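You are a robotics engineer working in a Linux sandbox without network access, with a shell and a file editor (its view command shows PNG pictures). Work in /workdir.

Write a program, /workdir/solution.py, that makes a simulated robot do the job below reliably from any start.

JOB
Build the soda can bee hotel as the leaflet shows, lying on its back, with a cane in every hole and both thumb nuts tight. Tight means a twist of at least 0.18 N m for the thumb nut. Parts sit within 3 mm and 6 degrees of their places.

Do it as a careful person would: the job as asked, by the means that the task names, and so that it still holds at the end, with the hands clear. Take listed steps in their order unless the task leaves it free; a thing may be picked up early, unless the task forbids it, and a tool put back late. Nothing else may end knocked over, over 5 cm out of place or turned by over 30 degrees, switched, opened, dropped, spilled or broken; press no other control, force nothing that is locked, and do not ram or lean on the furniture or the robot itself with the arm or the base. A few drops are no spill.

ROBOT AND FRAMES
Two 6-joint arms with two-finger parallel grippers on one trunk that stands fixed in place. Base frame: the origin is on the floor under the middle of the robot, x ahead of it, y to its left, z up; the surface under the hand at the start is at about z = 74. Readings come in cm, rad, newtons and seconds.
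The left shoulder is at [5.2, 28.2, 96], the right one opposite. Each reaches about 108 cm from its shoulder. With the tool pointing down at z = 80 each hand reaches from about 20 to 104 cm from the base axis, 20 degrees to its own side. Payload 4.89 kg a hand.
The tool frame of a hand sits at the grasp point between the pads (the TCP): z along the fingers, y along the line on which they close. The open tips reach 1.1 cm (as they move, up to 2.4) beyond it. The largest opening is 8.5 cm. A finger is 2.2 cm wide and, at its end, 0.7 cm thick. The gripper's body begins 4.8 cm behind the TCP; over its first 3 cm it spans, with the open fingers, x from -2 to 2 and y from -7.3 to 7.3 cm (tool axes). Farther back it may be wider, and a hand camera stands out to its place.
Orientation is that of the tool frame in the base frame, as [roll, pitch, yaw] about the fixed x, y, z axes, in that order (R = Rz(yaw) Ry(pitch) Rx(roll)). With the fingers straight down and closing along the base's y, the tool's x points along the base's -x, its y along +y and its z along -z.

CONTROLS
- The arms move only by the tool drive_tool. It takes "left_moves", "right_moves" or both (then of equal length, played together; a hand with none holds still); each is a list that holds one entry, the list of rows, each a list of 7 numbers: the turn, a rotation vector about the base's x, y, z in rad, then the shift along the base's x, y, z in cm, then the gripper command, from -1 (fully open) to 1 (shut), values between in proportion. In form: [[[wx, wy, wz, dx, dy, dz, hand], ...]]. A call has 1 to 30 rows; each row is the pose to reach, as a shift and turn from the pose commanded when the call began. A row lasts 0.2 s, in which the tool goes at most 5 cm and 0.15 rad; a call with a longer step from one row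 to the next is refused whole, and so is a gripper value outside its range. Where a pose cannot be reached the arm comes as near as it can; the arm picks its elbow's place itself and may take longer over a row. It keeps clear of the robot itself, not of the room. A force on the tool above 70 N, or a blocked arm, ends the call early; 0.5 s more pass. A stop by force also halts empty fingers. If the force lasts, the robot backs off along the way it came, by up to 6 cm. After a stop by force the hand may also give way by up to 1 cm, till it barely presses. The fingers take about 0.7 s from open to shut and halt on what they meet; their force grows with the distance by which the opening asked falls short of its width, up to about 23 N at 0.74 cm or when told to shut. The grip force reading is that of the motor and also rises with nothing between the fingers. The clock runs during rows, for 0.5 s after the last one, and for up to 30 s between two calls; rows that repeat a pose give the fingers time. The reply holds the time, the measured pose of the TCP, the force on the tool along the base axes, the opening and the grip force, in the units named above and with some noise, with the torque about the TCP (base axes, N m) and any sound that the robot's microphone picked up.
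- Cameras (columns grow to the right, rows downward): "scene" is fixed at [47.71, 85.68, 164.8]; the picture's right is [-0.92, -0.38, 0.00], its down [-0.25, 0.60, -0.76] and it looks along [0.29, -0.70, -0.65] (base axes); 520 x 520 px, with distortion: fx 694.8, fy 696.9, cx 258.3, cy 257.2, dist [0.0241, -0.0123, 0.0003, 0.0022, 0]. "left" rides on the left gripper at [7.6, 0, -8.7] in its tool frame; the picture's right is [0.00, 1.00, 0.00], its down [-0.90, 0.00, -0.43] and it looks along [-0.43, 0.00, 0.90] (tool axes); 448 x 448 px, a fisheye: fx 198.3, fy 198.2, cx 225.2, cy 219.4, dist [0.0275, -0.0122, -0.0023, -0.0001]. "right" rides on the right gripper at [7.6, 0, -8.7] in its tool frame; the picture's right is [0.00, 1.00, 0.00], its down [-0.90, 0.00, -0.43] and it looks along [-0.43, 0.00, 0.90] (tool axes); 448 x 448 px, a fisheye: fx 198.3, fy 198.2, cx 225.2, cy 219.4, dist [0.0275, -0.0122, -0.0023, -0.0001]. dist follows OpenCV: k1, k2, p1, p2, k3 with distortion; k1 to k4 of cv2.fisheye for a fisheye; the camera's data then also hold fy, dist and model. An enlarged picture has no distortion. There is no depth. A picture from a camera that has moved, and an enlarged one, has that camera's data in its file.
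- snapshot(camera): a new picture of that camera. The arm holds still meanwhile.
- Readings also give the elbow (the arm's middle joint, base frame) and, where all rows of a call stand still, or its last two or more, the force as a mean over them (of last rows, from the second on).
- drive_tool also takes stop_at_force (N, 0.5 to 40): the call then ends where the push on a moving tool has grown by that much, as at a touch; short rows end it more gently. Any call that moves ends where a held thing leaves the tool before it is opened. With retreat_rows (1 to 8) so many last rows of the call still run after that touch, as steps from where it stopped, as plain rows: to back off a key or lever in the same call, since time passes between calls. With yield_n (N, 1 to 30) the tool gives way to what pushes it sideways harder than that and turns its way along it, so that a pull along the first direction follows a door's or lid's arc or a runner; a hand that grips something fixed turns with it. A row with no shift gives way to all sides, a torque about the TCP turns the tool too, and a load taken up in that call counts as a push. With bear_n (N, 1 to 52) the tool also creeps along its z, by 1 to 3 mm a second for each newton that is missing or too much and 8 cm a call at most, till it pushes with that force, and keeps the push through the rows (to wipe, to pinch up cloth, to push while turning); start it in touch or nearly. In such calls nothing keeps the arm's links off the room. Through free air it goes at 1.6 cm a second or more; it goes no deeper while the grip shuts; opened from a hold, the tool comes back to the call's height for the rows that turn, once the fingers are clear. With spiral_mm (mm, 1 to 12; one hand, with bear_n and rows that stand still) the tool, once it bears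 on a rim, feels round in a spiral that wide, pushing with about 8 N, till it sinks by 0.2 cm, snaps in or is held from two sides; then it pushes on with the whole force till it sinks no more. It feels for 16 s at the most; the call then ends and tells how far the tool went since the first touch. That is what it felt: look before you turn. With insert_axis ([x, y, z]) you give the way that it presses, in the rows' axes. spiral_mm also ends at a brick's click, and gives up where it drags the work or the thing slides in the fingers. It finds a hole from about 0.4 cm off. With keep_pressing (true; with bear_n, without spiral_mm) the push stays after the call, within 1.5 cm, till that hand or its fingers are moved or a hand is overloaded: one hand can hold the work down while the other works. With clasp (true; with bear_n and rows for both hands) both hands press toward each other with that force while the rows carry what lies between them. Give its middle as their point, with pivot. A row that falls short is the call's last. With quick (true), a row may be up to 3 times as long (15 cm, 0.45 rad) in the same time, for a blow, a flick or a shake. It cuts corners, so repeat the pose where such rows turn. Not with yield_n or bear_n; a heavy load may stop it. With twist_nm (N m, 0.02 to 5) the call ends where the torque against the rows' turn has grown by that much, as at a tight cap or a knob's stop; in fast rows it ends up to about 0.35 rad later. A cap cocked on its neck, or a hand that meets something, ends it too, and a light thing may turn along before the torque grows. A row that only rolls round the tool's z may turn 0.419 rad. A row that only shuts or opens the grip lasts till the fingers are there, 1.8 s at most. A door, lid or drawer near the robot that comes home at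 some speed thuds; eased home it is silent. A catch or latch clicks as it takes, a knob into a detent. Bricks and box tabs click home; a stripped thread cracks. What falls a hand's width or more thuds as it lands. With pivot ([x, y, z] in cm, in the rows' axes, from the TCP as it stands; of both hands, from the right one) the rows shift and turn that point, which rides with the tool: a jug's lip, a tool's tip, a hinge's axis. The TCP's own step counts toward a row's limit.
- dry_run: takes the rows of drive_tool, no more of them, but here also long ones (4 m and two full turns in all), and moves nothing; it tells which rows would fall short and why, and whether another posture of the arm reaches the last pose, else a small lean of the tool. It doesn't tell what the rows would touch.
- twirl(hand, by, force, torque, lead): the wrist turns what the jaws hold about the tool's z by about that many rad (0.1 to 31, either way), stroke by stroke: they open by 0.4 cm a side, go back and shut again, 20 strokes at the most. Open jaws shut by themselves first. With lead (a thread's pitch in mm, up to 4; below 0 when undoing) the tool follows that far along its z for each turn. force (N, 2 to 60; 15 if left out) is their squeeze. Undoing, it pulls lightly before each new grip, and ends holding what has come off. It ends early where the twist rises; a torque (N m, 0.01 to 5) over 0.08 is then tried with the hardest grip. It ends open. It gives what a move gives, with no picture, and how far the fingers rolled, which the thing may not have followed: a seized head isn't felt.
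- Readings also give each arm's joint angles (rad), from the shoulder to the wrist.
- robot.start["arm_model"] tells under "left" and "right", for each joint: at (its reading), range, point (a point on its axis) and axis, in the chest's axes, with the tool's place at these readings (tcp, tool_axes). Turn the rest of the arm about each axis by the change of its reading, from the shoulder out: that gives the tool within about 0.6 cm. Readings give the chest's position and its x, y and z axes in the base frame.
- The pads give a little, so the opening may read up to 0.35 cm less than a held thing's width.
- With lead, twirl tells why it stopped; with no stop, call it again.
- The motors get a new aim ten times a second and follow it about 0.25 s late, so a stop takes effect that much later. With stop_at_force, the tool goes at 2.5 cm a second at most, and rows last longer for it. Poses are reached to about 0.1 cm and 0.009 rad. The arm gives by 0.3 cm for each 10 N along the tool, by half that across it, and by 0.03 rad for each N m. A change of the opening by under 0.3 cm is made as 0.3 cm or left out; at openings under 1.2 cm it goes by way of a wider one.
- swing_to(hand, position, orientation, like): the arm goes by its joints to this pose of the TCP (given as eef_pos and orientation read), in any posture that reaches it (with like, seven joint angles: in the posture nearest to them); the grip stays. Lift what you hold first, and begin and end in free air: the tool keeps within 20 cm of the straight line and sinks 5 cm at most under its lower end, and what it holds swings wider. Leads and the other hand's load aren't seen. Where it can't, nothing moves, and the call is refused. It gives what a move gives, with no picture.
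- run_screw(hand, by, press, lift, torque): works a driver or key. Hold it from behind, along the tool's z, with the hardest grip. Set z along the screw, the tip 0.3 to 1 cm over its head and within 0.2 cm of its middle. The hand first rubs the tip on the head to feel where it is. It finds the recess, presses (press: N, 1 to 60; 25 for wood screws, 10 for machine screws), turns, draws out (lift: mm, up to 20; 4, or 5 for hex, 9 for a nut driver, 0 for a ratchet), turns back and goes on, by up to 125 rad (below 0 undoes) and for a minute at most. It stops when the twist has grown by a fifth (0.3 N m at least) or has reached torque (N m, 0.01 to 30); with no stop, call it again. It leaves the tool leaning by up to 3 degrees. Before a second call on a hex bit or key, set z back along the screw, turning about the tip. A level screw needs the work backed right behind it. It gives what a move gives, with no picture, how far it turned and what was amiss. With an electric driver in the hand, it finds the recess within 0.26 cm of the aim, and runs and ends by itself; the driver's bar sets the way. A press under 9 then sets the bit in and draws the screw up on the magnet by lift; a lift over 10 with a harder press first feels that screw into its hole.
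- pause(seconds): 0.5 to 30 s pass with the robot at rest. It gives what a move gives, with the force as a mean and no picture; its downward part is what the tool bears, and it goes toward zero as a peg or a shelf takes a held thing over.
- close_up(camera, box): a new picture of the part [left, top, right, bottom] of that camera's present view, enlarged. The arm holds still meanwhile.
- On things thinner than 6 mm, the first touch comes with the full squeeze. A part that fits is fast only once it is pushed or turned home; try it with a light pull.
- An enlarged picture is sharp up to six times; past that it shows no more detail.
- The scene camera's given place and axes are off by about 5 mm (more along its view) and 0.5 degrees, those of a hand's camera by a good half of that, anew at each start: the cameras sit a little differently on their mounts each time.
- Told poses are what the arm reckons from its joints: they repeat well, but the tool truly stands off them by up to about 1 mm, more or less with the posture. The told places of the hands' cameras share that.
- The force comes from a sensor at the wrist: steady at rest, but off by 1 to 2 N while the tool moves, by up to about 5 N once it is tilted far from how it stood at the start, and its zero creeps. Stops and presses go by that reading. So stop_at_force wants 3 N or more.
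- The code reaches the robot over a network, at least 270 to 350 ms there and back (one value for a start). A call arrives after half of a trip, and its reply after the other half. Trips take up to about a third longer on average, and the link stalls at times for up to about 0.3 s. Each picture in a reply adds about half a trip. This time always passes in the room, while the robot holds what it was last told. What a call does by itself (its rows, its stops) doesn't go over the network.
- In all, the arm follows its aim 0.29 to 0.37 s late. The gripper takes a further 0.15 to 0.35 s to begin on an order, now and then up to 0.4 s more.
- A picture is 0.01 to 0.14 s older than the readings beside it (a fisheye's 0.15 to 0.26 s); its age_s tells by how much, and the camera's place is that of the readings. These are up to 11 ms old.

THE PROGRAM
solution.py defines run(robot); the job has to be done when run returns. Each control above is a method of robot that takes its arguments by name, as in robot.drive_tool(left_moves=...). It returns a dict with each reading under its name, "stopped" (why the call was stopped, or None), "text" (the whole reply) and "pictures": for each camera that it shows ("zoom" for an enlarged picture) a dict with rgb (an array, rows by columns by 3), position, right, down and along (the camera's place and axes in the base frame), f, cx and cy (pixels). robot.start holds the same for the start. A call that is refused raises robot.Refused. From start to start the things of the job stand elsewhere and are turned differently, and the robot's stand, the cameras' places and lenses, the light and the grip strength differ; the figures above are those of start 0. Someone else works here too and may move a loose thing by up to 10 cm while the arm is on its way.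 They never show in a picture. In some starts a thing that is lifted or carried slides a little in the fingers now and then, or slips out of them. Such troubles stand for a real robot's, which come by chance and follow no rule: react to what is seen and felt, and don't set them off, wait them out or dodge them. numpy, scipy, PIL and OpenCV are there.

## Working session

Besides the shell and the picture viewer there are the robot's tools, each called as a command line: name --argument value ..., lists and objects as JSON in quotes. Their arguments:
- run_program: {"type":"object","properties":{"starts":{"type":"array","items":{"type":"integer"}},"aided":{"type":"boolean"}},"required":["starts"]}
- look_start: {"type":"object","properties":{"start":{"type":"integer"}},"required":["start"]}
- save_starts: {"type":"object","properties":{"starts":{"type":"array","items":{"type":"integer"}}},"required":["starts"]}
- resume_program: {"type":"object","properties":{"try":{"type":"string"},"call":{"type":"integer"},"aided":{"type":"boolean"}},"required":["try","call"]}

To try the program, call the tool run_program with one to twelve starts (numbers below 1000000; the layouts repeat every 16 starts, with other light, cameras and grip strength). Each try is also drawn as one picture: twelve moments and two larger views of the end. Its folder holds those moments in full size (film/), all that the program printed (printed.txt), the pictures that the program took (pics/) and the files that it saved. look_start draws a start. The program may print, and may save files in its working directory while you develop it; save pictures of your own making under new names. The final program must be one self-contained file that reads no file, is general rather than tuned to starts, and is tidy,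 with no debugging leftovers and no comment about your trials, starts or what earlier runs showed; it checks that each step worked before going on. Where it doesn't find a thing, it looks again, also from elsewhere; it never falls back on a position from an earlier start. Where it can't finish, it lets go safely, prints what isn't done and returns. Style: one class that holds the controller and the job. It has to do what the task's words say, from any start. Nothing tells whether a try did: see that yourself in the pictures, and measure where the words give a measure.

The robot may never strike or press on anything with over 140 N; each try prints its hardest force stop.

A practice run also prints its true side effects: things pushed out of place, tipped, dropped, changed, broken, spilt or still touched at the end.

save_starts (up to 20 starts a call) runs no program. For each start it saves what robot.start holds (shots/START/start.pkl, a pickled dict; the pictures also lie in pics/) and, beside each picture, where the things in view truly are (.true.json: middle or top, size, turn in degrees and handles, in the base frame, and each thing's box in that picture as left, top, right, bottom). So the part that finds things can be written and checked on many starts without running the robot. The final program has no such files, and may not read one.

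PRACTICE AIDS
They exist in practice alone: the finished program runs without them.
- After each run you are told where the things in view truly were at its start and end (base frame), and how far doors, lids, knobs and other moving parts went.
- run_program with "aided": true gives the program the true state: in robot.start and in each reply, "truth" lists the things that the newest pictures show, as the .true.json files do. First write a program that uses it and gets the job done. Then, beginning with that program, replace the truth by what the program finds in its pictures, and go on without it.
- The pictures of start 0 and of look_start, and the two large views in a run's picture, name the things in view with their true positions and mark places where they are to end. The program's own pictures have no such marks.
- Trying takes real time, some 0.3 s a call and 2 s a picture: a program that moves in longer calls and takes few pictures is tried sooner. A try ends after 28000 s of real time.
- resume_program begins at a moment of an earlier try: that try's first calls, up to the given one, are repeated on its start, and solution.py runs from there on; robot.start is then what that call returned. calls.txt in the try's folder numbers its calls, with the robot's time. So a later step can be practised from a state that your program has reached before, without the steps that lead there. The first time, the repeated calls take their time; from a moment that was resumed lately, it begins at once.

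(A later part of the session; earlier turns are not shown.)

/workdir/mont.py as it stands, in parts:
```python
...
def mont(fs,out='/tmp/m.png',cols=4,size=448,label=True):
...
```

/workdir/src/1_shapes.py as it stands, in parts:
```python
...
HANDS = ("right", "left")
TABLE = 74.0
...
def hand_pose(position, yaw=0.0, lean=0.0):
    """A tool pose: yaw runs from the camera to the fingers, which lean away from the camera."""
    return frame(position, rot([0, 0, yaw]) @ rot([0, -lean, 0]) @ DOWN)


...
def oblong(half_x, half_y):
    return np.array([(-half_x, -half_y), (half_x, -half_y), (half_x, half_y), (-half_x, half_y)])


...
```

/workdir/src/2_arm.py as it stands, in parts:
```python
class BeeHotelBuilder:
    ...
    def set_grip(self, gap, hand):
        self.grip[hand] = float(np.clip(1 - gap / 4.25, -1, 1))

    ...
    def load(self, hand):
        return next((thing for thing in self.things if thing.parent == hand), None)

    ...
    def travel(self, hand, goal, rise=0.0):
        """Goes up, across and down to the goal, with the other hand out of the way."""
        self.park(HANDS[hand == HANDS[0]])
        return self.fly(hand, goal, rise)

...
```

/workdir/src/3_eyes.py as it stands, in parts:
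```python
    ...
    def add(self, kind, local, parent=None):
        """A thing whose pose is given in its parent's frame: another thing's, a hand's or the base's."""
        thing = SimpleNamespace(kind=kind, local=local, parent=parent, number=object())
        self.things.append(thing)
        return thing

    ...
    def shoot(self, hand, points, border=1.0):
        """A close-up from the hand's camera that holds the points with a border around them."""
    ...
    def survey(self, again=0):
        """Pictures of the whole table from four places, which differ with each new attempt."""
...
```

```bash
cd /workdir; cat src/2_arm.py; cat src/3_eyes.py
```

```text
class BeeHotelBuilder:
    """The controller of both arms, their cameras and the job itself."""

    def __init__(self, robot):
        self.robot = robot
        self.reading = dict(robot.start)
        self.arms = {hand: self.measure_arm(hand) for hand in HANDS}
        self.grip = dict.fromkeys(HANDS, -1.0)
        self.lens, self.mount = {}, {}
        self.camera_fix = {hand: np.eye(4) for hand in HANDS}
        self.things, self.overview = [], []
        self.board = None
        self.off_table = self.clutter = np.zeros((0, 3))

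    # ---------------------------------------------------------------- arms

    def measure_arm(self, hand):
        """The arm's base and the link lengths that bound its reach."""
        arm = self.robot.start["arm_model"][hand]
        point, axis = np.array(arm["point"]), np.array(arm["axis"])
        wrist = point[6] + axis[6] * ((point[5] - point[6]) @ axis[6])
        span = sum(norm(np.cross(point[b] - point[a], axis[1])) for a, b in ((1, 3), (3, 4)))
        return SimpleNamespace(base=point[0] + self.reading["chest position"], span=span,
                               offset=(wrist - point[0]) @ axis[1], link=norm(wrist - point[5]),
                               tool=norm(wrist - arm["tcp"]))

    def posture(self, hand, pose):
        """For tool poses: the reach to spare, the arm's heading and the last joint's roll."""
        arm = self.arms[hand]
        wrist = pose[..., :3, 3] - arm.tool * pose[..., :3, 2] - arm.base
        heading = np.arctan2(wrist[..., 1], wrist[..., 0]) - np.arcsin(
            np.clip(arm.offset / norm(wrist[..., :2], axis=-1), -1, 1))
        across = np.stack([-np.sin(heading), np.cos(heading), 0 * heading], -1)
        link = np.cross(pose[..., :3, 2], across)
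        link /= norm(link, axis=-1, keepdims=True)
        spare = arm.span - norm(wrist - arm.offset * across - arm.link * link, axis=-1)
        roll = np.arctan2(-(pose[..., :3, 1] * link).sum(-1), -(pose[..., :3, 0] * link).sum(-1))
        return spare, heading, roll

    def call(self, name, **arguments):
        reply = getattr(self.robot, name)(**arguments)
        self.reading.update(reply)
        return reply

    def tool(self, hand):
        return frame(self.reading[hand + "_eef_pos"],
                     Rotation.from_euler("xyz", self.reading[hand + "_orientation"]).as_matrix())

    def gap(self, hand):
        return self.reading[hand + "_finger_gap"]

    def drive(self, hand, rows, **options):
        """Plays rows of turn and shift; tells why they were stopped, if they were."""
        rows = [[*map(float, row), self.grip[hand]] for row in rows]
        return self.call("drive_tool", **{hand + "_moves": [rows]}, **options)["stopped"]

    def set_grip(self, gap, hand):
        self.grip[hand] = float(np.clip(1 - gap / 4.25, -1, 1))

    def jaws(self, hand, gap):
        self.set_grip(gap, hand)
        self.drive(hand, [np.zeros(6)])

    def between(self, hand, start, end, pace):
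        """Poses from start to end, eased at both, that keep the last joint within its range."""
        tilts, yaws = [], []
        for pose in (start, end):
            axis = np.cross([0, 0, -1], pose[:3, 2])
            tilts.append(axis * np.arctan2(norm(axis), -pose[2, 2]) / max(norm(axis), 1e-9))
            yaws.append(yaw_of(rot(-tilts[-1]) @ pose[:3, :3] @ DOWN))
        _, heading, roll = self.posture(hand, np.array([start, end]))
        expected = (heading + roll)[1] - (heading + roll)[0]
        turn, tilt, shift = expected + wrap(yaws[1] - yaws[0] - expected), tilts[1] - tilts[0], (end - start)[:3, 3]
        needed = max(norm(shift) / pace, (abs(turn) + norm(tilt)) / 0.14)
        speeds = np.array([0.4])
        while speeds.sum() < needed:
            count = np.arange(1, len(speeds) + 2)
            speeds = np.minimum(1, 0.4 * np.minimum(count, count[::-1]))
        return [frame(start[:3, 3] + share * shift,
                      rot(tilts[0] + share * tilt) @ rot([0, 0, yaws[0] + share * turn]) @ DOWN)
                for share in np.cumsum(speeds) / speeds.sum()]

    def move(self, hand, *waypoints, pace=3.5, **options):
        """Goes through the waypoints at pace cm a row; tells why it was stopped, if it was."""
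        base, poses = self.tool(hand), []
        for start, end in zip((base,) + waypoints, waypoints):
            poses += self.between(hand, start, end, pace)
        poses.append(poses[-1])
        while poses:
            rows, last = [], base
            while poses and len(rows) < 30 and norm(rotvec(last[:3, :3] @ base[:3, :3].T)) < 2.9:
                last = poses.pop(0)
                rows.append(np.r_[rotvec(last[:3, :3] @ base[:3, :3].T), (last - base)[:3, 3]])
            stopped = self.drive(hand, rows, **options)
            if stopped:
                return stopped
            base = last
        return None

    def roll(self, hand, angle, rate=0.4, **options):
        """Turns the hand about its own axis, anticlockwise as seen from behind it."""
        count = int(np.ceil(abs(angle) / rate))
        axis = -self.tool(hand)[:3, 2]
        shares = np.minimum(1, np.arange(1, count + 2) / count)
        return self.drive(hand, [np.r_[axis * angle * share, 0, 0, 0] for share in shares], **options)

    def load(self, hand):
        return next((thing for thing in self.things if thing.parent == hand), None)

    def aloft(self, hand, pose):
        """The pose raised to travelling height, and leant as far as the reach asks."""
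        points = [(x, y, 2.4) for x in (-1.1, 1.1) for y in (-5, 5)] + [(10.8, 0, -7.4)]
        load = self.load(hand)
        if load:
            points = np.vstack([points, carry(load.local, MODELS[load.kind].points)])
        across = np.cross(pose[:3, 3] - self.arms[hand].base, [0, 0, 1])
        for lean in np.arange(0, 0.8, 0.05):
            raised = frame(pose[:3, 3], rot(across / norm(across) * lean) @ pose[:3, :3])
            raised[2, 3] += max(0, TRAVEL - carry(raised, points)[:, 2].min())
            if self.posture(hand, raised)[0] > 1.0:
                break
        return raised

    def travel(self, hand, goal, rise=0.0):
        """Goes up, across and down to the goal, with the other hand out of the way."""
        self.park(HANDS[hand == HANDS[0]])
        return self.fly(hand, goal, rise)

    def fly(self, hand, goal, rise=0.0):
        free = flat(z=rise) @ self.tool(hand)
        route, last = [], self.tool(hand)
        for pose in (free, self.aloft(hand, free), self.aloft(hand, goal)):
            if not np.allclose(pose, last, atol=0.02) and not np.allclose(pose, goal, atol=0.02):
                route.append(pose)
                last = pose
        return self.move(hand, *route, goal)

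    def park(self, hand):
        home = hand_pose(self.arms[hand].base + (52, 0, 10))
        if norm((self.tool(hand) - home)[:3, 3]) > 1:
            self.fly(hand, home)

    # ---------------------------------------------------------------- things

    def add(self, kind, local, parent=None):
        """A thing whose pose is given in its parent's frame: another thing's, a hand's or the base's."""
        thing = SimpleNamespace(kind=kind, local=local, parent=parent, number=object())
        self.things.append(thing)
        return thing

    def pose(self, thing, tools=None):
        if thing.parent is None:
            return thing.local
        if thing.parent in HANDS:
            return (tools or {}).get(thing.parent, self.tool(thing.parent)) @ thing.local
        return self.pose(thing.parent, tools) @ thing.local

    def children(self, thing):
        return [other for other in self.things if other.parent is thing]

    def family(self, thing):
        """The thing and what it holds, each with its pose in the thing's frame."""
        return [(thing, np.eye(4))] + [(child, child.local) for child in self.children(thing)]

    def points(self, things):
        return np.vstack([np.zeros((0, 3))] + [carry(self.pose(thing), MODELS[thing.kind].points) for thing in things])

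    def forget(self, thing):
        self.things = [other for other in self.things if other is not thing and other.parent is not thing]

    # ---------------------------------------------------------------- pictures

    @staticmethod
    def told_camera(picture):
        axes = np.array([picture["right"], picture["down"], picture["along"]]).T
        return frame(picture["position"], Rotation.from_matrix(axes).as_matrix())

    def learn_cameras(self):
        self.call("pause", seconds=0.5)
        for hand in HANDS:
            self.lens[hand] = self.robot.snapshot(camera=hand)["pictures"][hand]
            self.mount[hand] = inv(self.tool(hand)) @ self.told_camera(self.lens[hand])

    def camera(self, picture):
        return picture.told @ self.camera_fix[picture.hand]

    def shoot(self, hand, points, border=1.0):
        """A close-up from the hand's camera that holds the points with a border around them."""
        seen = carry(inv(self.tool(hand) @ self.mount[hand] @ self.camera_fix[hand]), points)
        depth = seen[:, 2:].clip(3)
        low = ((seen[:, :2] - border) / depth).min(0).clip(-1.1, 0.9)
        high = ((seen[:, :2] + border) / depth).max(0).clip(-0.9, 1.1)
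        half = max((high - low).max() / 2, 0.17)
        lens = self.lens[hand]
        matrix = np.array([[lens["f"], 0, lens["cx"]], [0, lens["fy"], lens["cy"]], [0, 0, 1]])
        corners = cv2.fisheye.distortPoints(((low + high) / 2 + oblong(half, half))[None], matrix,
                                            np.array(lens["dist"], float))[0]
        box = np.clip([*np.floor(corners.min(0)), *np.ceil(corners.max(0))], 0, len(lens["rgb"]) - 1)
        zoom = self.robot.close_up(camera=hand, box=[int(value) for value in box])["pictures"]["zoom"]
        told = self.told_camera(zoom)
        return SimpleNamespace(hand=hand, told=told, tool=told @ inv(self.mount[hand]), gap=self.gap(hand),
                               f=zoom["f"], centre=np.array([zoom["cx"], zoom["cy"]]), colours=None, ridges=None,
                               image=cv2.GaussianBlur(zoom["rgb"].astype(np.float32), (0, 0), 0.9))

    @staticmethod
    def pixels(picture, seen):
        return seen[..., :2] / seen[..., 2:].clip(0.5) * picture.f + picture.centre

    @staticmethod
    def sample(image, pixels):
        pixels = pixels.astype(np.float32)
        return cv2.remap(image, pixels[..., 0], pixels[..., 1], cv2.INTER_LINEAR)

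    @staticmethod
    def colour_maps(picture):
        """How much each pixel is of each colour, judged against the grey of the table."""
        if picture.colours is None:
            red, green, blue = np.moveaxis(picture.image + 8, -1, 0)
            redder, bluer = np.log(red / green), np.log(blue / green)
            table = (abs(redder - 0.03) < 0.12) & (abs(bluer + 0.05) < 0.14) & (green > 90)
            if not table.any():
                table = green > 0
            redder, bluer = redder - np.median(redder[table]), bluer - np.median(bluer[table])
            light = green / np.median(green[table])
            colour = ramp(np.hypot(redder, bluer), 0.12, 0.22)
            is_red = ramp(redder, 0.36, 0.48)
            picture.colours = {
                "colour": colour, "grey": 1 - colour, "red": is_red, "teal": ramp(-redder, 0.18, 0.32),
                "warm": ramp(-bluer, 0.12, 0.22) * (1 - is_red), "yellow": ramp(-bluer - 1.4 * redder, 0.1, 0.25),
                "table": (1 - colour) * ramp(light, 0.42, 0.52) * ramp(-light, -1.3, -1.2)}
        return picture.colours

    @staticmethod
    def ridge_maps(picture):
        """Edge strength across eight directions, saturating a little above the picture's grain."""
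        if picture.ridges is None:
            down, right = np.gradient(picture.image, axis=(0, 1))
            picture.grain = 2.5 * np.median(np.sqrt((down ** 2 + right ** 2).sum(2) / 2)) + 1.0
            angles = np.arange(8, dtype=np.float32) * np.float32(np.pi / 8)
            strength = np.array([norm(np.cos(a) * right + np.sin(a) * down, axis=2) for a in angles]) ** 2
            strength /= strength + np.float32(2 * picture.grain) ** 2
            picture.ridges = strength - 0.5 * np.roll(strength, 4, 0)
        return picture.ridges

    # ---------------------------------------------------------------- measuring

    def visible_edges(self, thing, picture, whole):
        """The edge samples of a thing, in its own frame, that the picture can show."""
        tools = {picture.hand: picture.tool}
        pose, camera = self.pose(thing, tools), self.camera(picture)
        edges = []
        for member, local in self.family(thing)[:None if whole else 1]:
            shape, eye = MODELS[member.kind], (inv(pose @ local) @ camera)[:3, 3]
            samples = np.vstack([shape.edges] + [flanks(rod, eye) for rod in shape.rods])
            edges.append(np.c_[carry(local, samples[:, :3]), samples[:, 3:] @ local[:3, :3].T])
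        edges = np.vstack(edges)
        points = carry(pose, edges[:, :3])
        pixels = self.pixels(picture, carry(inv(camera), points))
        inside = ((pixels > 4) & (pixels < np.array(picture.image.shape[1::-1]) - 5)).all(1)
        solids = [carry_solids(self.pose(other, tools), MODELS[other.kind].solids) for other in self.things]
        solids.append(carry_solids(picture.tool, gripper_solids(picture.gap)[:-1]))
        return edges[inside][~hidden(points[inside], camera[:3, 3], np.vstack(solids))]

    def linearise(self, picture, pivot, edges):
        """For edges given in the pivot's frame: their pixels and normals, and how far a twist of the
        pivot or of the camera moves them along those normals."""
        view = inv(self.camera(picture)) @ pivot
        seen = carry(view, edges[:, :3])
        pixels = self.pixels(picture, seen)
        tangent = self.pixels(picture, carry(view, edges[:, :3] + 0.01 * edges[:, 3:])) - pixels
        normal = np.c_[-tangent[:, 1], tangent[:, 0]] / norm(tangent, axis=1).clip(1e-9)[:, None]
        pull = np.c_[normal, -(normal * seen[:, :2]).sum(1) / seen[:, 2]] * picture.f / seen[:, 2:]
        local = pull @ view[:3, :3]
        return pixels, normal, np.c_[local, np.cross(edges[:, :3], local), -pull, -np.cross(seen, pull)]

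    def nearest_edges(self, picture, pixels, normal, window):
        """How far along each normal the picture has an edge, and how far that can be trusted."""
        self.ridge_maps(picture)
        steps = np.arange(-window - 1, window + 1.01, 0.5)
        line = pixels[:, None] + steps[:, None] * normal[:, None]
        beside = 1.5 * np.c_[-normal[:, 1], normal[:, 0]][:, None]
        profile = sum(self.sample(picture.image, line + k * beside) for k in (-1, 0, 1)) / 3
        slope = norm(profile[:, 2:] - profile[:, :-2], axis=2)
        before, middle, after, steps = slope[:, :-2], slope[:, 1:-1], slope[:, 2:], steps[2:-2]
        merit = ((middle > before) & (middle >= after)) * np.sqrt(middle) * np.exp(-(steps / window) ** 2)
        best = np.arange(len(merit)), merit.argmax(1)
        bend = np.minimum(before[best] - 2 * middle[best] + after[best], -1e-6)
        offset = steps[best[1]] + np.clip(0.25 * (before[best] - after[best]) / bend, -0.25, 0.25)
        return offset, (merit[best] > 0) * ramp(middle[best] / picture.grain, 0.7, 2.5)

    def fit(self, thing, pictures, spread, whole=True, camera_spread=np.zeros(6)):
        """Moves a thing until its edges lie on those in the pictures; gives the share that do.

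        spread tells how far off it may be, as a twist about its middle in the base's axes, or in
        the tool's for a held thing. With camera_spread the camera's mounting is corrected as well.
        """
        tools = {pictures[0].hand: pictures[0].tool}
        start, parent = self.pose(thing, tools), self.pose(thing, tools) @ inv(thing.local)
        pivot = frame(carry(start, MODELS[thing.kind].middle), parent[:3, :3] if thing.parent in HANDS else np.eye(3))
        inner, fix = inv(pivot) @ start, self.camera_fix[pictures[0].hand]
        spread, change = np.r_[spread, camera_spread] + 1e-6, np.zeros(12)

        def place():
            thing.local = inv(parent) @ pivot @ twist(change[:6]) @ inner
            self.camera_fix[pictures[0].hand] = fix @ twist(change[6:])
            return pivot @ twist(change[:6])

        def look():
            found = [(picture, self.visible_edges(thing, picture, whole)) for picture in pictures]
            return [(picture, np.c_[carry(inner, edges[:, :3]), edges[:, 3:] @ inner[:3, :3].T])
                    for picture, edges in found if len(edges) >= 12]

        views = look()
        if not views:
            return 0.0
        change[:6] = self.sweep(views, pivot, 2.5 * spread[:6])
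        windows = (10, 7, 5, 4, 3, 2, 2) if np.any(camera_spread) else (4, 3, 2, 2)
        for window in windows:
            now = place()
            views = look() if window == windows[0] or window == 3 else views
            if not views:
                return 0.0
            rows, offsets, trust = [], [], []
            for picture, edges in views:
                pixels, normal, jacobian = self.linearise(picture, now, edges)
                offset, weight = self.nearest_edges(picture, pixels, normal, window)
                rows, offsets, trust = rows + [jacobian], offsets + [offset], trust + [weight]
            weights = np.concatenate([weight * min(2, 150 / len(weight)) for weight in trust])
            jacobian, offset, step = np.vstack(rows), np.concatenate(offsets), np.zeros(12)
            for _ in range(4):
                weight = weights / (1 + ((offset - jacobian @ step) / (window / 4)) ** 2)
                step = np.linalg.solve(jacobian.T @ (jacobian * weight[:, None]) + np.diag(spread ** -2),
                                       jacobian.T @ (weight * offset) - change / spread ** 2)
            change += step
        place()
        return float(np.mean((abs(offset - jacobian @ step) < 1.3) * np.minimum(1, 2 * np.concatenate(trust))))

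    def sweep(self, views, pivot, reach):
        """The twist within reach that lays the most edges on the pictures', from ever finer grids."""
        views = [(picture, edges[::1 + len(edges) * len(views) // 500]) for picture, edges in views]
        lines = [self.linearise(picture, pivot, edges) for picture, edges in views]
        jacobian = np.vstack([line[2][:, :6] for line in lines])
        _, gains, axes = np.linalg.svd(jacobian * reach / np.sqrt(len(jacobian)), full_matrices=False)
        best, spans = np.zeros(6), gains
        while spans.max() > 2:
            step = 0.8
            while np.prod(2 * np.round(spans / step) + 1) > 2500:
                step *= 1.1
            counts = np.round(spans / step)
            grid = np.stack(np.meshgrid(*[np.arange(-n, n + 1) * step for n in counts]), -1).reshape(-1, 6)
            twists = best + (grid / gains.clip(1e-9)) @ axes * reach
            score = 0
            for (picture, edges), (_, normal, _) in zip(views, lines):
                maps = np.array([cv2.GaussianBlur(one, (0, 0), 0.7 * step) for one in self.ridge_maps(picture)])
                seen = carry(inv(self.camera(picture)) @ pivot @ twist(twists), edges[:, :3])
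                at = np.round(self.pixels(picture, seen)).astype(int).clip(0, np.array(maps.shape[:0:-1]) - 1)
                direction = np.round(np.arctan2(normal[:, 1], normal[:, 0]) * 8 / np.pi).astype(int) % 8
                score = score + maps[direction, at[..., 1], at[..., 0]].sum(1)
            best = twists[np.argmax(score * (1 - 0.04 * ((twists / reach) ** 2).sum(1)))]
            spans = np.minimum(spans, 1.5 * step) if step > 1 else 0 * spans
        return best

    def refit(self, thing, pictures, spread, whole=True, needed=SEEN):
        """Fits a thing, and leaves it where it was unless the pictures show it."""
        before = thing.local
        if self.fit(thing, pictures, spread, whole) >= needed:
            return True
        thing.local = before
        return False

    # ---------------------------------------------------------------- searching

    CELL, CORNER, CELLS = 0.4, np.array([44.0, -58.0]), (180, 260)

    def cell_places(self, z=0.0):
        x, y = np.meshgrid(*[np.arange(count) * self.CELL for count in self.CELLS], indexing="ij")
        return np.stack([x + self.CORNER[0], y + self.CORNER[1], np.full(x.shape, TABLE + z)], -1)

    def plan_views(self, pictures, colour, z):
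        """Each picture's map of a colour laid on the plane z above the table, and where it sees that plane."""
        maps, valid = [], []
        for picture in pictures:
            if not hasattr(picture, "clear"):
                rows, columns = np.mgrid[:picture.image.shape[0]:4, :picture.image.shape[1]:4] + 1.5
                rays = np.c_[(np.c_[columns.ravel(), rows.ravel()] - picture.centre) / picture.f, np.ones(rows.size)]
                camera = inv(picture.tool) @ self.camera(picture)
                covered = hidden(carry(camera, 30 * rays), camera[:3, 3], gripper_solids(picture.gap)[:-1])
                picture.clear = cv2.resize(cv2.erode(np.float32(~covered).reshape(rows.shape), np.ones((3, 3))),
                                           picture.image.shape[1::-1])
            pixels = self.pixels(picture, carry(inv(self.camera(picture)), self.cell_places(z)))
            maps.append(self.sample(self.colour_maps(picture)[colour], pixels))
            valid.append(self.sample(picture.clear, pixels) > 0.99)
        return np.array(maps), np.array(valid)

    def candidates(self, thing, pictures, rest, count):
        """The likeliest poses of a thing that rests on the table, judged by its colours."""
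        groups = {}
        for member, local in self.family(thing):
            for colour, points in MODELS[member.kind].colours.items():
                groups.setdefault((member.kind, colour), []).append(carry(rest @ local, points))
        groups[None, "grey"] = [MODELS[thing.kind].around]
        layers, pad = {}, 40
        turns = MODELS[thing.kind].turns
        yaws = np.arange(0, 2 * np.pi / turns, np.pi / 36) if turns <= 2 else np.zeros(1)
        scores = np.ones((len(yaws),) + self.CELLS, np.float32)
        for (_, colour), points in groups.items():
            points = np.vstack(points)
            levels = np.round(points[:, 2] * 2) / 2
            for level in set(levels) - {level for name, level in layers if name == colour}:
                maps, valid = self.plan_views(pictures, colour, level)
                layers[colour, level] = np.pad(np.float32(((maps * valid).sum(0) + 0.03) / (valid.sum(0) + 0.1)), pad)
            for score, yaw in zip(scores, yaws):
                cells = np.round(carry(flat(yaw=yaw), points)[:, :2] / self.CELL).astype(int) + pad
                score *= sum(layers[colour, level][i:i + self.CELLS[0], j:j + self.CELLS[1]]
                             for (i, j), level in zip(cells, levels)) / len(points)
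        places, found = self.cell_places(), []
        others = [other for other in self.things if other is not thing and other.parent is None]
        for other in others:
            footprint = carry_solids(self.pose(other), MODELS[other.kind].solids[:1])
            scores[:, outside(places + (0, 0, 0.7), footprint) < 0] = 0
        for _ in range(count):
            k, i, j = np.unravel_index(scores.argmax(), scores.shape)
            found.append((scores[k, i, j] ** (1 / len(groups)), flat(*places[i, j], yaws[k]) @ rest))
            near = norm(places - places[i, j], axis=-1) < 2.5
            scores[(abs(wrap(yaws - yaws[k])) < 0.5)[:, None, None] & near] = 0
        return found

    def search(self, thing, pictures, rest=np.eye(4)):
        """Looks for a thing all over the table; tells whether it was found."""
        best, before = (0.0, thing.local), thing.local
        for likeness, pose in self.candidates(thing, pictures, rest, 4):
            if likeness > 0.45:
                thing.local = pose
                share = self.fit(thing, pictures, (0.4, 0.4, 0.05, 0, 0, 0.04 * (MODELS[thing.kind].turns <= 2)))
                if share > 0.35 and share * likeness > best[0]:
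                    best = share * likeness, thing.local
        thing.local = best[1]
        return best[1] is not before

    def survey(self, again=0):
        """Pictures of the whole table from four places, which differ with each new attempt."""
        pictures = []
        for hand, side in zip(HANDS, (-1, 1)):
            if self.load(hand):
                continue
            self.set_grip(8.5, hand)
            for x, y, yaw in ((70, 30, -0.1), (66, 4, -0.3)):
                place = (x + 5 * np.sin(2.0 * again), side * (y + 4 * np.sin(1.3 * again)), TABLE + 33)
                self.travel(hand, hand_pose(place, side * yaw, 0.05))
                for shift in (-11, 11):
                    middle = np.array([78, place[1] + shift + side * yaw * 15, TABLE])
                    pictures.append(self.shoot(hand, middle + np.c_[oblong(20, 17), np.zeros(4)], 0))
        return pictures
```

```bash
cd /workdir; cat dev/e5.py mk.sh mont.py; ls shots/0 shots/0/pics 2>/dev/null; python3 - <<'E'
import json,glob
for s in range(16):
    f=glob.glob(f'shots/{s}/**/*scene*.true.json',recursive=True)
    d=json.load(open(f[0]))
    if s==0: print(json.dumps(d)[:1500])
E
python3 mont.py -c 4 -s 400 $(for s in 0 1 2 3 4 5 6 7 8 9 10 11 12 13 14 15; do ls shots/$s/pics/*scene.png; done)
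```

```text
import pickle, time
def run(robot):
    b=BeeHotelBuilder(robot); b.learn_cameras()
    pics=b.survey()
    b.robot=None
    for p in pics: p.image=np.round(p.image*4).astype(np.uint16)
    pickle.dump(dict(state=b.__dict__,pics=pics),open('survey.pkl','wb'))
#!/bin/bash
cat "$@" > /workdir/solution.py
import sys
from PIL import Image, ImageDraw
def mont(fs,out='/tmp/m.png',cols=4,size=448,label=True):
    rows=(len(fs)+cols-1)//cols
    im=Image.new('RGB',(size*min(cols,len(fs)),size*rows))
    for i,f in enumerate(fs):
        a=Image.open(f).convert('RGB') if isinstance(f,str) else Image.fromarray(f)
        if a.size!=(size,size): a=a.resize((size,int(size*a.size[1]/a.size[0])),Image.LANCZOS)
        if label and isinstance(f,str): ImageDraw.Draw(a).text((3,3),f.split('/')[-1],fill=(255,0,255))
        im.paste(a,(size*(i%cols),size*(i//cols)))
    im.save(out)
if __name__=='__main__':
    a=sys.argv[1:]; cols=4; size=448
    while a[0].startswith('-'):
        if a[0]=='-c': cols=int(a[1])
        if a[0]=='-s': size=int(a[1])
        a=a[2:]
    mont(a,cols=cols,size=size)
shots/0:
pics
start.pkl

shots/0/pics:
000_left.json
000_left.png
000_left.true.json
000_right.json
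000_right.png
000_right.true.json
000_scene.json
000_scene.png
000_scene.true.json
{"time_s": 0.0, "things": [{"name": "back board", "centre": [80.1, 1.0, 80.2], "size": [18.2, 18.0, 12.3], "yaw": 110.0, "tilt": 0, "foot_top_z": [74.0, 86.3], "box": [219, 241, 322, 348]}, {"name": "lined can sleeve", "centre": [64.8, 26.3, 78.2], "size": [5.8, 5.8, 8.5], "yaw": 141.0, "tilt": 0, "foot_top_z": [74.0, 82.5], "box": [284, 397, 327, 464]}, {"name": "drilled face plate", "centre": [70.4, -22.8, 74.6], "size": [12.2, 6.0, 1.2], "yaw": -89.0, "tilt": 0, "foot_top_z": [74.0, 75.2]}, {"name": "roof board", "centre": [87.3, -22.7, 79.9], "size": [10.0, 0.8, 10.8], "yaw": -69.0, "tilt": 0, "foot_top_z": [74.5, 85.3], "box": [281, 170, 286, 231]}, {"name": "roof board", "centre": [92.0, -20.9, 79.9], "size": [10.0, 0.8, 10.8], "yaw": -69.0, "tilt": 0, "foot_top_z": [74.5, 85.3], "box": [257, 170, 262, 234]}, {"name": "bamboo cane", "centre": [78.8, 28.4, 79.7], "size": [1.3, 1.3, 10.4], "yaw": -105.0, "tilt": 0, "foot_top_z": [74.5, 84.9], "box": [207, 380, 218, 420]}, {"name": "bamboo cane", "centre": [77.9, 25.0, 79.7], "size": [1.3, 1.3, 10.4], "yaw": -105.0, "tilt": 0, "foot_top_z": [74.5, 84.9], "box": [223, 366, 232, 406]}, {"name": "bamboo cane", "centre": [77.0, 21.6, 79.7], "size": [1.3, 1.3, 10.4], "yaw": -105.0, "tilt": 0, "foot_top_z": [74.5, 84.9], "box": [238, 352, 247, 392]}, {"name": "bamboo cane", "centre": [76.0, 18.3, 79.7], "size": [1.3, 1.3, 10.4], "yaw": -105.0, "tilt": 0, "foot_top_z": [74.5, 84.9], "box": [252, 339, 261, 379]}, {"name": "bamboo 
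```

View /tmp/m.png

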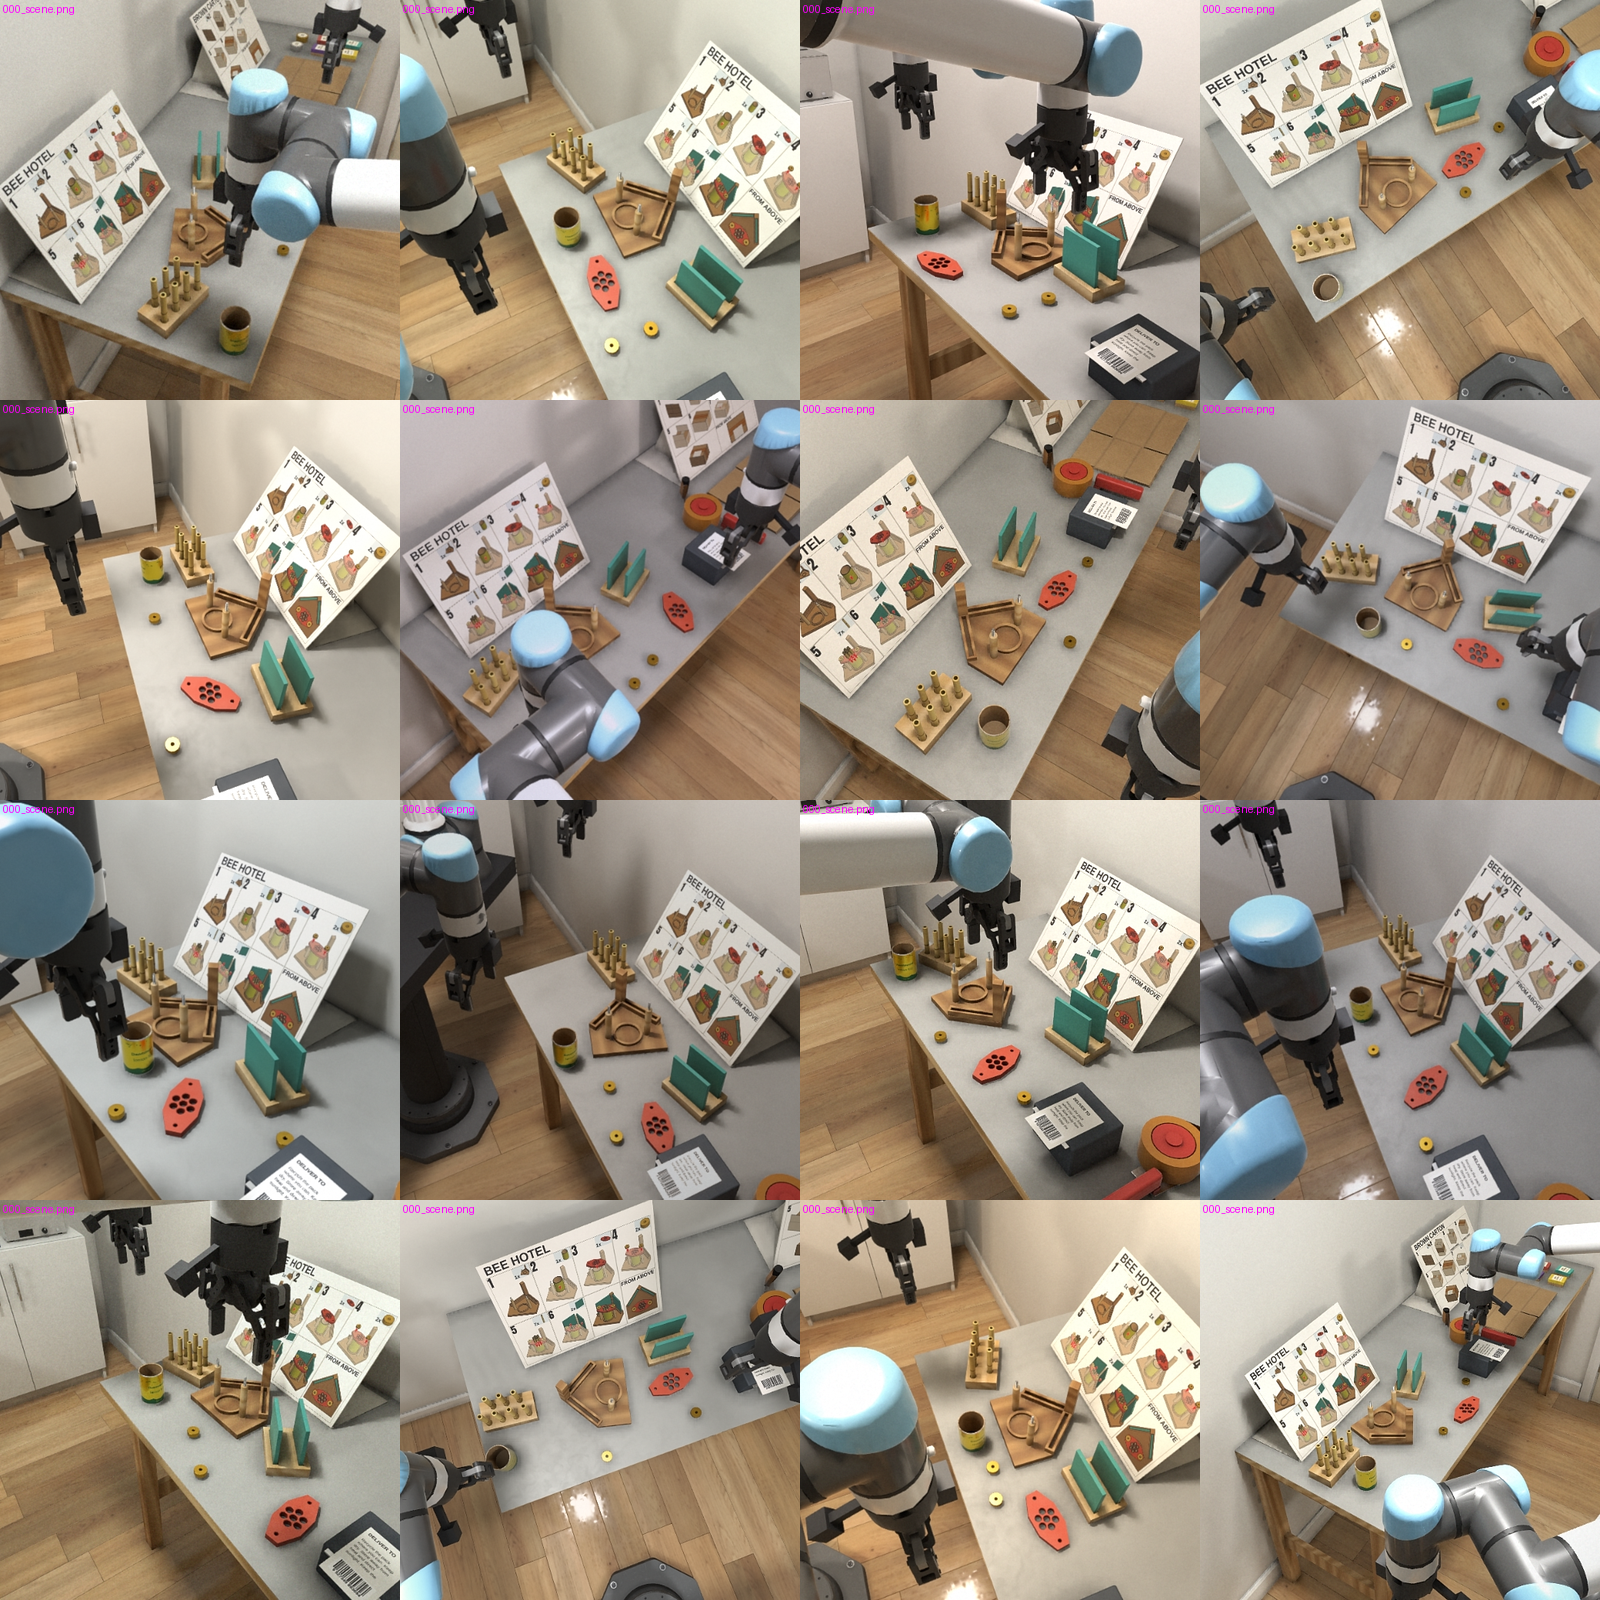

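```bash
cd /workdir; cat > dev/truth.py <<'E'
import json,glob,pickle
def truth(s):
    out=[]
    for cam in ('scene','left','right'):
        d=json.load(open(f'/workdir/shots/{s}/pics/000_{cam}.true.json'))
        for t in d['things']:
            c=t.get('centre') or t.get('middle') or t.get('top')
            if not any(o['name']==t['name'] and o['c']==c for o in out):
                t['c']=c; out.append(t)
    return out
E
python3 - <<'E'
import sys; sys.path.insert(0,'dev')
from truth import truth
import numpy as np, cv2, pickle
names=set()
for s in range(16):
    T=truth(s)
    for t in T: names.add(t['name'])
print(names)
for s in range(16):
    T=truth(s)
    st=pickle.load(open(f'shots/{s}/start.pkl','rb'))
    print(s,[ (t['name'][:8],t['c'],t.get('size'),t.get('yaw'),t.get('tilt')) for t in T if 'leaf' in t['name'] or 'feeder' in t['name']], np.round(st['left_eef_pos']), np.round(st['right_eef_pos']))
print(json.dumps([t for t in truth(9) if 'leaf' in t['name']]) if (json:=__import__('json')) else 0)
E
```

```text
{'cane holder', 'label feeder', 'back board', 'bamboo cane', 'address label', 'thumb nut', 'lined can sleeve', 'roof board', 'drilled face plate'}
0 [] [ 65.  25. 102.] [ 63. -30. 107.]
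1 [] [ 71.  32. 101.] [ 53. -19. 107.]
2 [('label fe', [72.1, -41.5, 77.7], [12.0, 11.8, 7.5], -90.0, 0)] [70. 25. 99.] [ 70. -23. 100.]
3 [('label fe', [77.1, -41.5, 77.7], [12.0, 11.8, 7.5], -90.0, 0)] [ 68.  38. 103.] [ 65. -19. 100.]
4 [] [ 53.  17. 109.] [ 53. -17. 107.]
5 [] [ 60.  23. 103.] [ 57. -27. 108.]
6 [('label fe', [77.1, -41.5, 77.7], [12.0, 11.8, 7.5], -90.0, 0)] [ 50.  25. 110.] [ 56. -25. 100.]
7 [('label fe', [72.1, -41.5, 77.7], [12.0, 11.8, 7.5], -90.0, 0)] [ 64.  23. 100.] [ 71. -26. 101.]
8 [('label fe', [72.1, -46.5, 77.7], [12.0, 11.8, 7.5], -90.0, 0)] [ 68.  29. 103.] [ 55. -25. 101.]
9 [] [ 52.  20. 110.] [ 52. -29. 106.]
10 [] [ 68.  21. 104.] [ 65. -27. 107.]
11 [('label fe', [72.1, -36.5, 77.7], [12.0, 11.8, 7.5], -90.0, 0)] [ 57.  31. 107.] [ 53. -18. 103.]
12 [] [ 71.  32. 103.] [ 62. -19. 110.]
13 [] [ 66.  27. 100.] [ 67. -31. 104.]
14 [] [ 60.  25. 103.] [ 51. -24. 105.]
15 [('label fe', [72.1, -41.5, 77.7], [12.0, 11.8, 7.5], -90.0, 0)] [ 38.  62. 109.] [ 68. -25. 100.]
[]
```

```bash
cd /workdir; python3 - <<'E'
import sys; sys.path.insert(0,'dev')
from truth import truth
import numpy as np, cv2, pickle
ims=[]
for s in range(16):
    im=np.full((400,400,3),255,np.uint8)
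    P=lambda x,y:(int(200-(y+8)*4),int(400-(x-30)*4))
    for x in range(40,130,10): cv2.line(im,P(x,-70),P(x,70),(235,235,235),1); cv2.putText(im,str(x),(0,P(x,0)[1]),0,.35,(0,0,0))
    for y in range(-50,50,10): cv2.line(im,P(30,y),P(130,y),(235,235,235),1); cv2.putText(im,str(y),(P(0,y)[0]-8,396),0,.35,(0,0,0))
    for t in truth(s):
        a=np.radians(t['yaw']); R=np.array([[np.cos(a),-np.sin(a)],[np.sin(a),np.cos(a)]])
        c=np.array([(-1,-1),(1,-1),(1,1),(-1,1)])*np.array(t['size'][:2])/2
        if t['name']=='back board': c=np.array([(-9.07,-9),(9.07,-9),(9.07,0),(0,9),(-9.07,0)])
        q=c@R.T+t['c'][:2]
        col={'back':(150,90,30),'line':(0,160,0),'dril':(255,0,0),'roof':(0,150,150),'thum':(200,160,0)}.get(t['name'][:4],(60,60,60))
        cv2.polylines(im,[np.array([P(*p) for p in q])],True,col,1)
    cv2.putText(im,str(s),(370,20),0,.6,(0,0,0))
    ims.append(im)
import mont; mont.mont(ims,cols=4,size=400)
E
grep -i -h leaflet runs/*/printed.txt | head; ls runs/009_start9 runs/009_start9/pics | head -40
```

```text
runs/009_start9:
calls.txt
film
film.png
pics
printed.txt
solution.py
survey.pkl

runs/009_start9/pics:
000_left.json
000_left.png
000_right.json
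000_right.png
000_scene.json
000_scene.png
002_right.json
002_right.png
003_left.json
003_left.png
007_zoom.json
007_zoom.png
008_zoom.json
008_zoom.png
011_zoom.json
011_zoom.png
012_zoom.json
012_zoom.png
016_zoom.json
016_zoom.png
017_zoom.json
017_zoom.png
019_zoom.json
019_zoom.png
020_zoom.json
020_zoom.png
```

View /tmp/m.png

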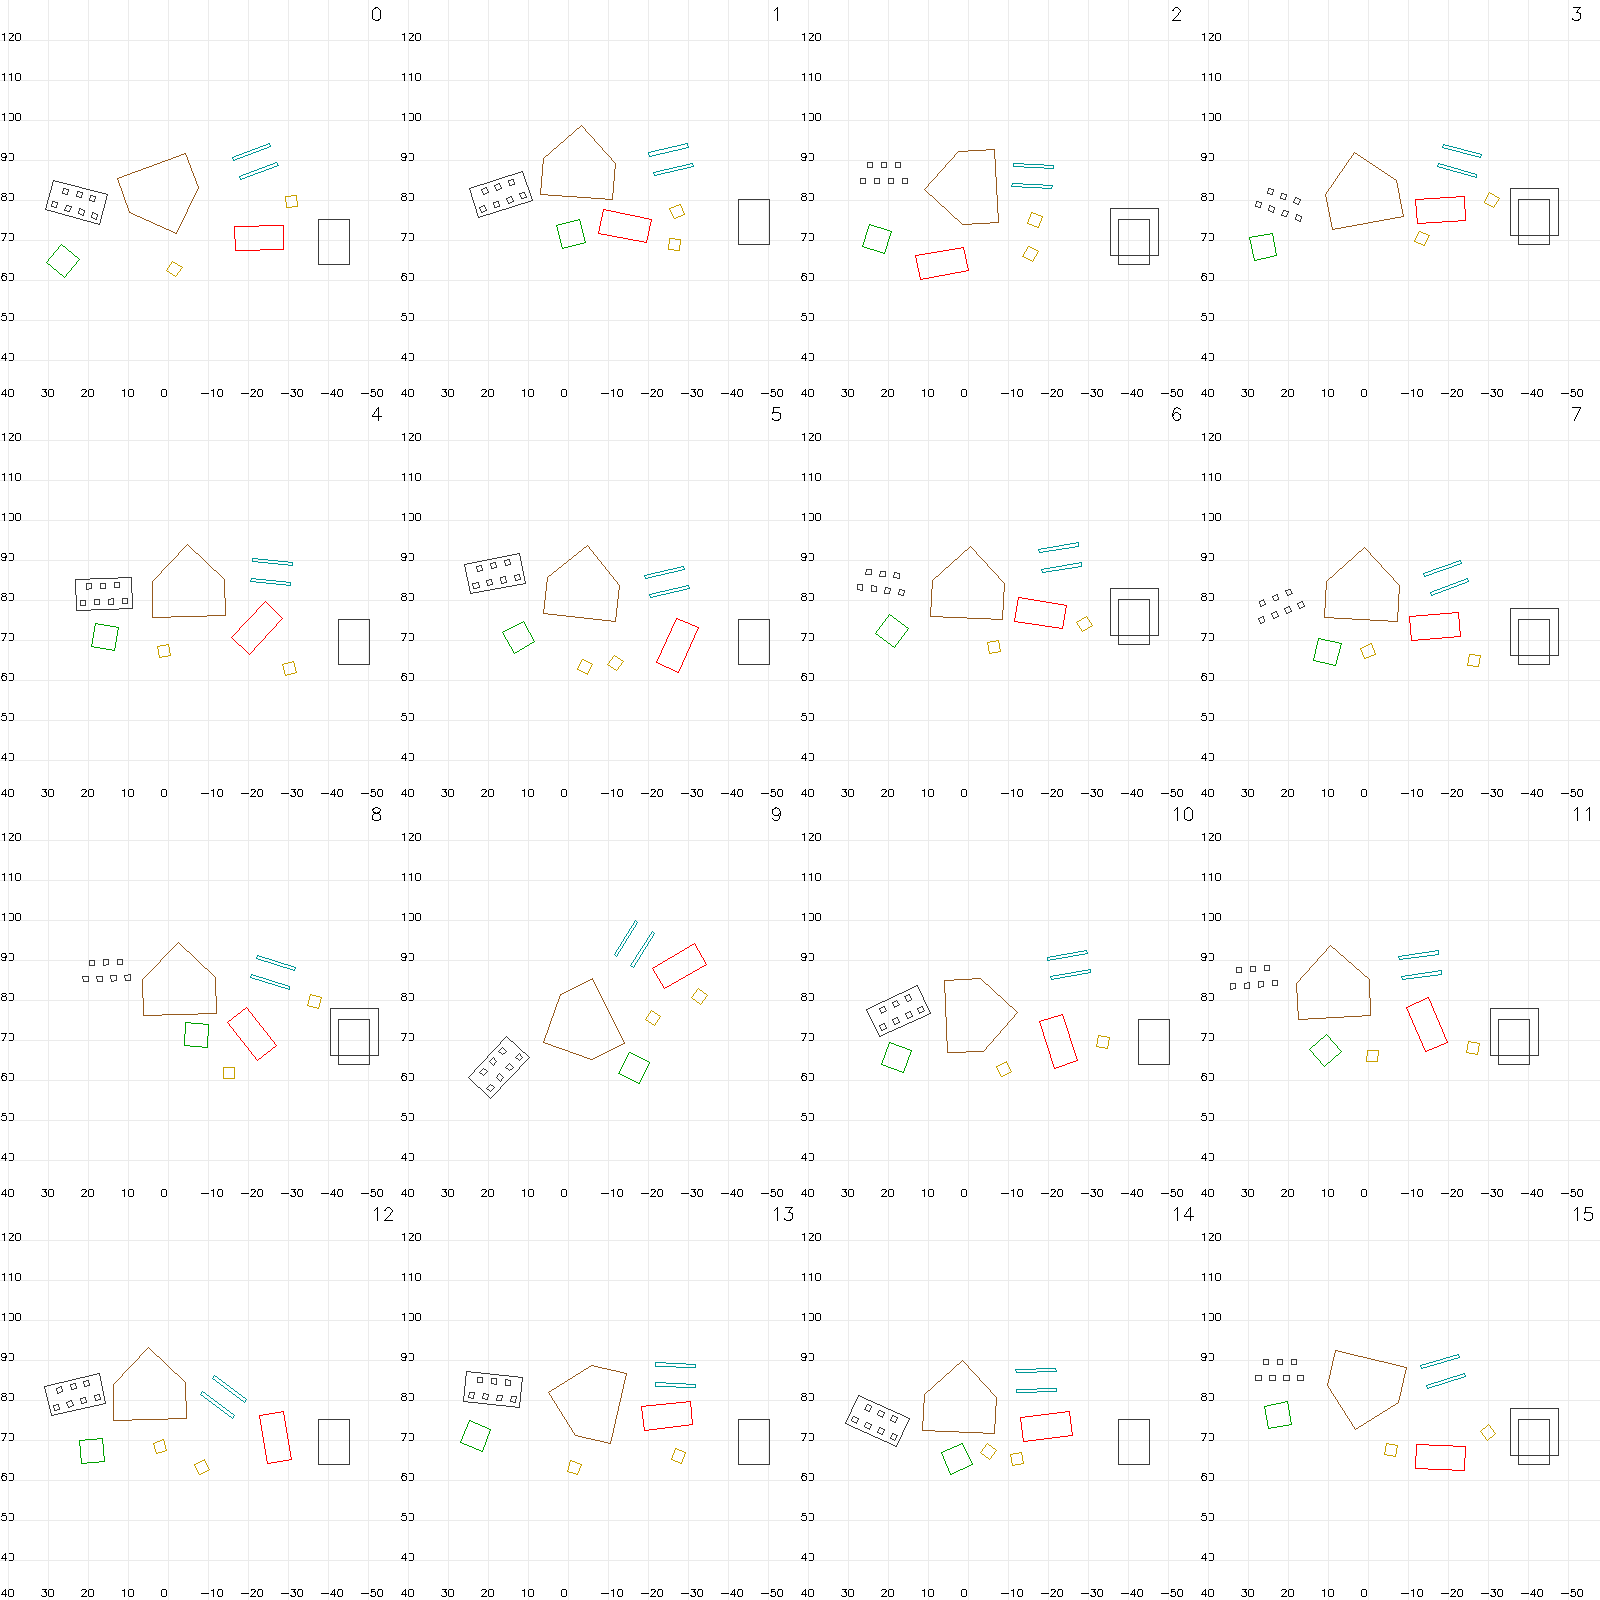

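```bash
cd /workdir; cat dev/e3.py; echo ------; cat dev/e4.py; echo -----; tail -c 3500 runs/007_start10/printed.txt; echo; tail -c 2500 runs/006_start10/printed.txt
```

```text
def st(s,h,tag):
    r=s.r; log(tag,r[h+'_eef_pos'],'F',r[h+'_wrist_force'],'Mz',r[h+'_moment'][2],r[h+'_finger_gap'],r['stopped'] or '')
def run(robot):
    s=Dev(robot); h='right'; g=s.grip[h]
    s.call('drive_tool',right_moves=[[[0,0,.3*k,0,0,0,g] for k in range(1,11)]])
    s.jaws(h,0); st(s,h,'grip')
    s.call('drive_tool',right_moves=[[[0,0,-.2*k,0,0,0,1] for k in range(1,7)]],bear_n=15,keep_pressing=True)
    for i in range(30):
        r=s.call('drive_tool',right_moves=[[[0,0,-.05,0,0,0,1]]+[[0,0,-.1,0,0,0,1]]*2],bear_n=15,keep_pressing=True)
        st(s,h,str(round(r['right_orientation'][2],3)))
        if abs(r['right_moment'][2])>.2: tr(s,'thumb nut','back board')
        if abs(r['right_moment'][2])>.45: break
    for i in range(8):
        r=s.call('drive_tool',right_moves=[[[0,0,.03,0,0,0,1]]+[[0,0,.06,0,0,0,1]]*2],bear_n=15,keep_pressing=True)
        st(s,h,str(round(r['right_orientation'][2],3)))
    tr(s,'thumb nut','back board')
    s.save()
------
def run(robot):
    s=Dev(robot); h='right'
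    t=s.thing('back board')[0]; B=flat(*t['centre'][:2],74,np.radians(t['yaw']))@flat(0,-4,0)
    P=carry(B,(0,11.45,10.3)); yaw=np.radians(t['yaw']+135)
    s.move('left',hand_pose((55,45,108),0))
    T=hand_pose(P,yaw,.45)
    s.move(h,T@frame((0,0,-10)),grip=1-5/4.25); fine(s,h,T); st(s,h,'at'); s.scene(P,14); s.snap(h)
    s.jaws(h,0); st(s,h,'grip'); tr(s,'back board')
    for k in range(3):
        T=frame((-1.5,-.5,0))@T
        s.move(h,T,step=.5); st(s,h,'drag'); tr(s,'back board')
    c=carry(B,(0,4,0))+[-4.5,-1.5,0]
    for k in range(3):
        T=frame(c)@flat(0,0,0,-.12)@frame(-c)@T
        s.move(h,T,step=.3); st(s,h,'turn'); tr(s,'back board')
    s.scene(P,16)
    for k in range(2):
        T=frame((0,0,.4))@T
        s.move(h,T,step=.3); s.call('pause',seconds=2); st(s,h,'lift'); tr(s,'back board')
    T=frame((0,0,-.8))@T
    s.move(h,T,step=.3);s.jaws(h,5); s.move(h,T@frame((0,0,-10))); tr(s,'back board')
    s.move(h,hand_pose((70,-10,100),1.5)); s.scene((68,-10,108),16)
    s.move(h,hand_pose((70,-10,100),0)); s.scene((68,-10,108),16)
    s.move(h,hand_pose((70,-10,100),-1.2)); s.scene((68,-10,108),16)
    s.jaws(h,1); s.scene((68,-10,108),16)
    s.move(h,hand_pose((70,-10,100),.4)); s.scene((68,-10,108),16)
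    s.save()
-----
```

```bash
cd /workdir; python3 - <<'E'
s=open('src/3_eyes.py').read()
i=s.index('    def survey(self')
s=s[:i]+'''    def survey(self, again=0):
        """Pictures of the whole table from four places, which differ with each new attempt."""
        pictures = []
        for hand, side in zip(HANDS, (-1, 1)):
            if self.load(hand):
                continue
            self.set_grip(8.5, hand)
            for x, y in ((66, 25), (73, 4)):
                place = np.array([x + 4 * np.sin(2.0 * again), side * (y + 4 * np.sin(1.3 * again)), TABLE + 34])
                self.travel(hand, hand_pose(place, 0.0, 0.15))
                for shift in (-13, 13):
                    middle = np.array([79, place[1] + shift, TABLE])
                    pictures.append(self.shoot(hand, middle + np.c_[oblong(25, 15), np.full(4, 3)], 0))
        return pictures
'''
open('src/3_eyes.py','w').write(s)
E
./mk.sh src/*.py dev/e5.py
```

```text
(no output)
```

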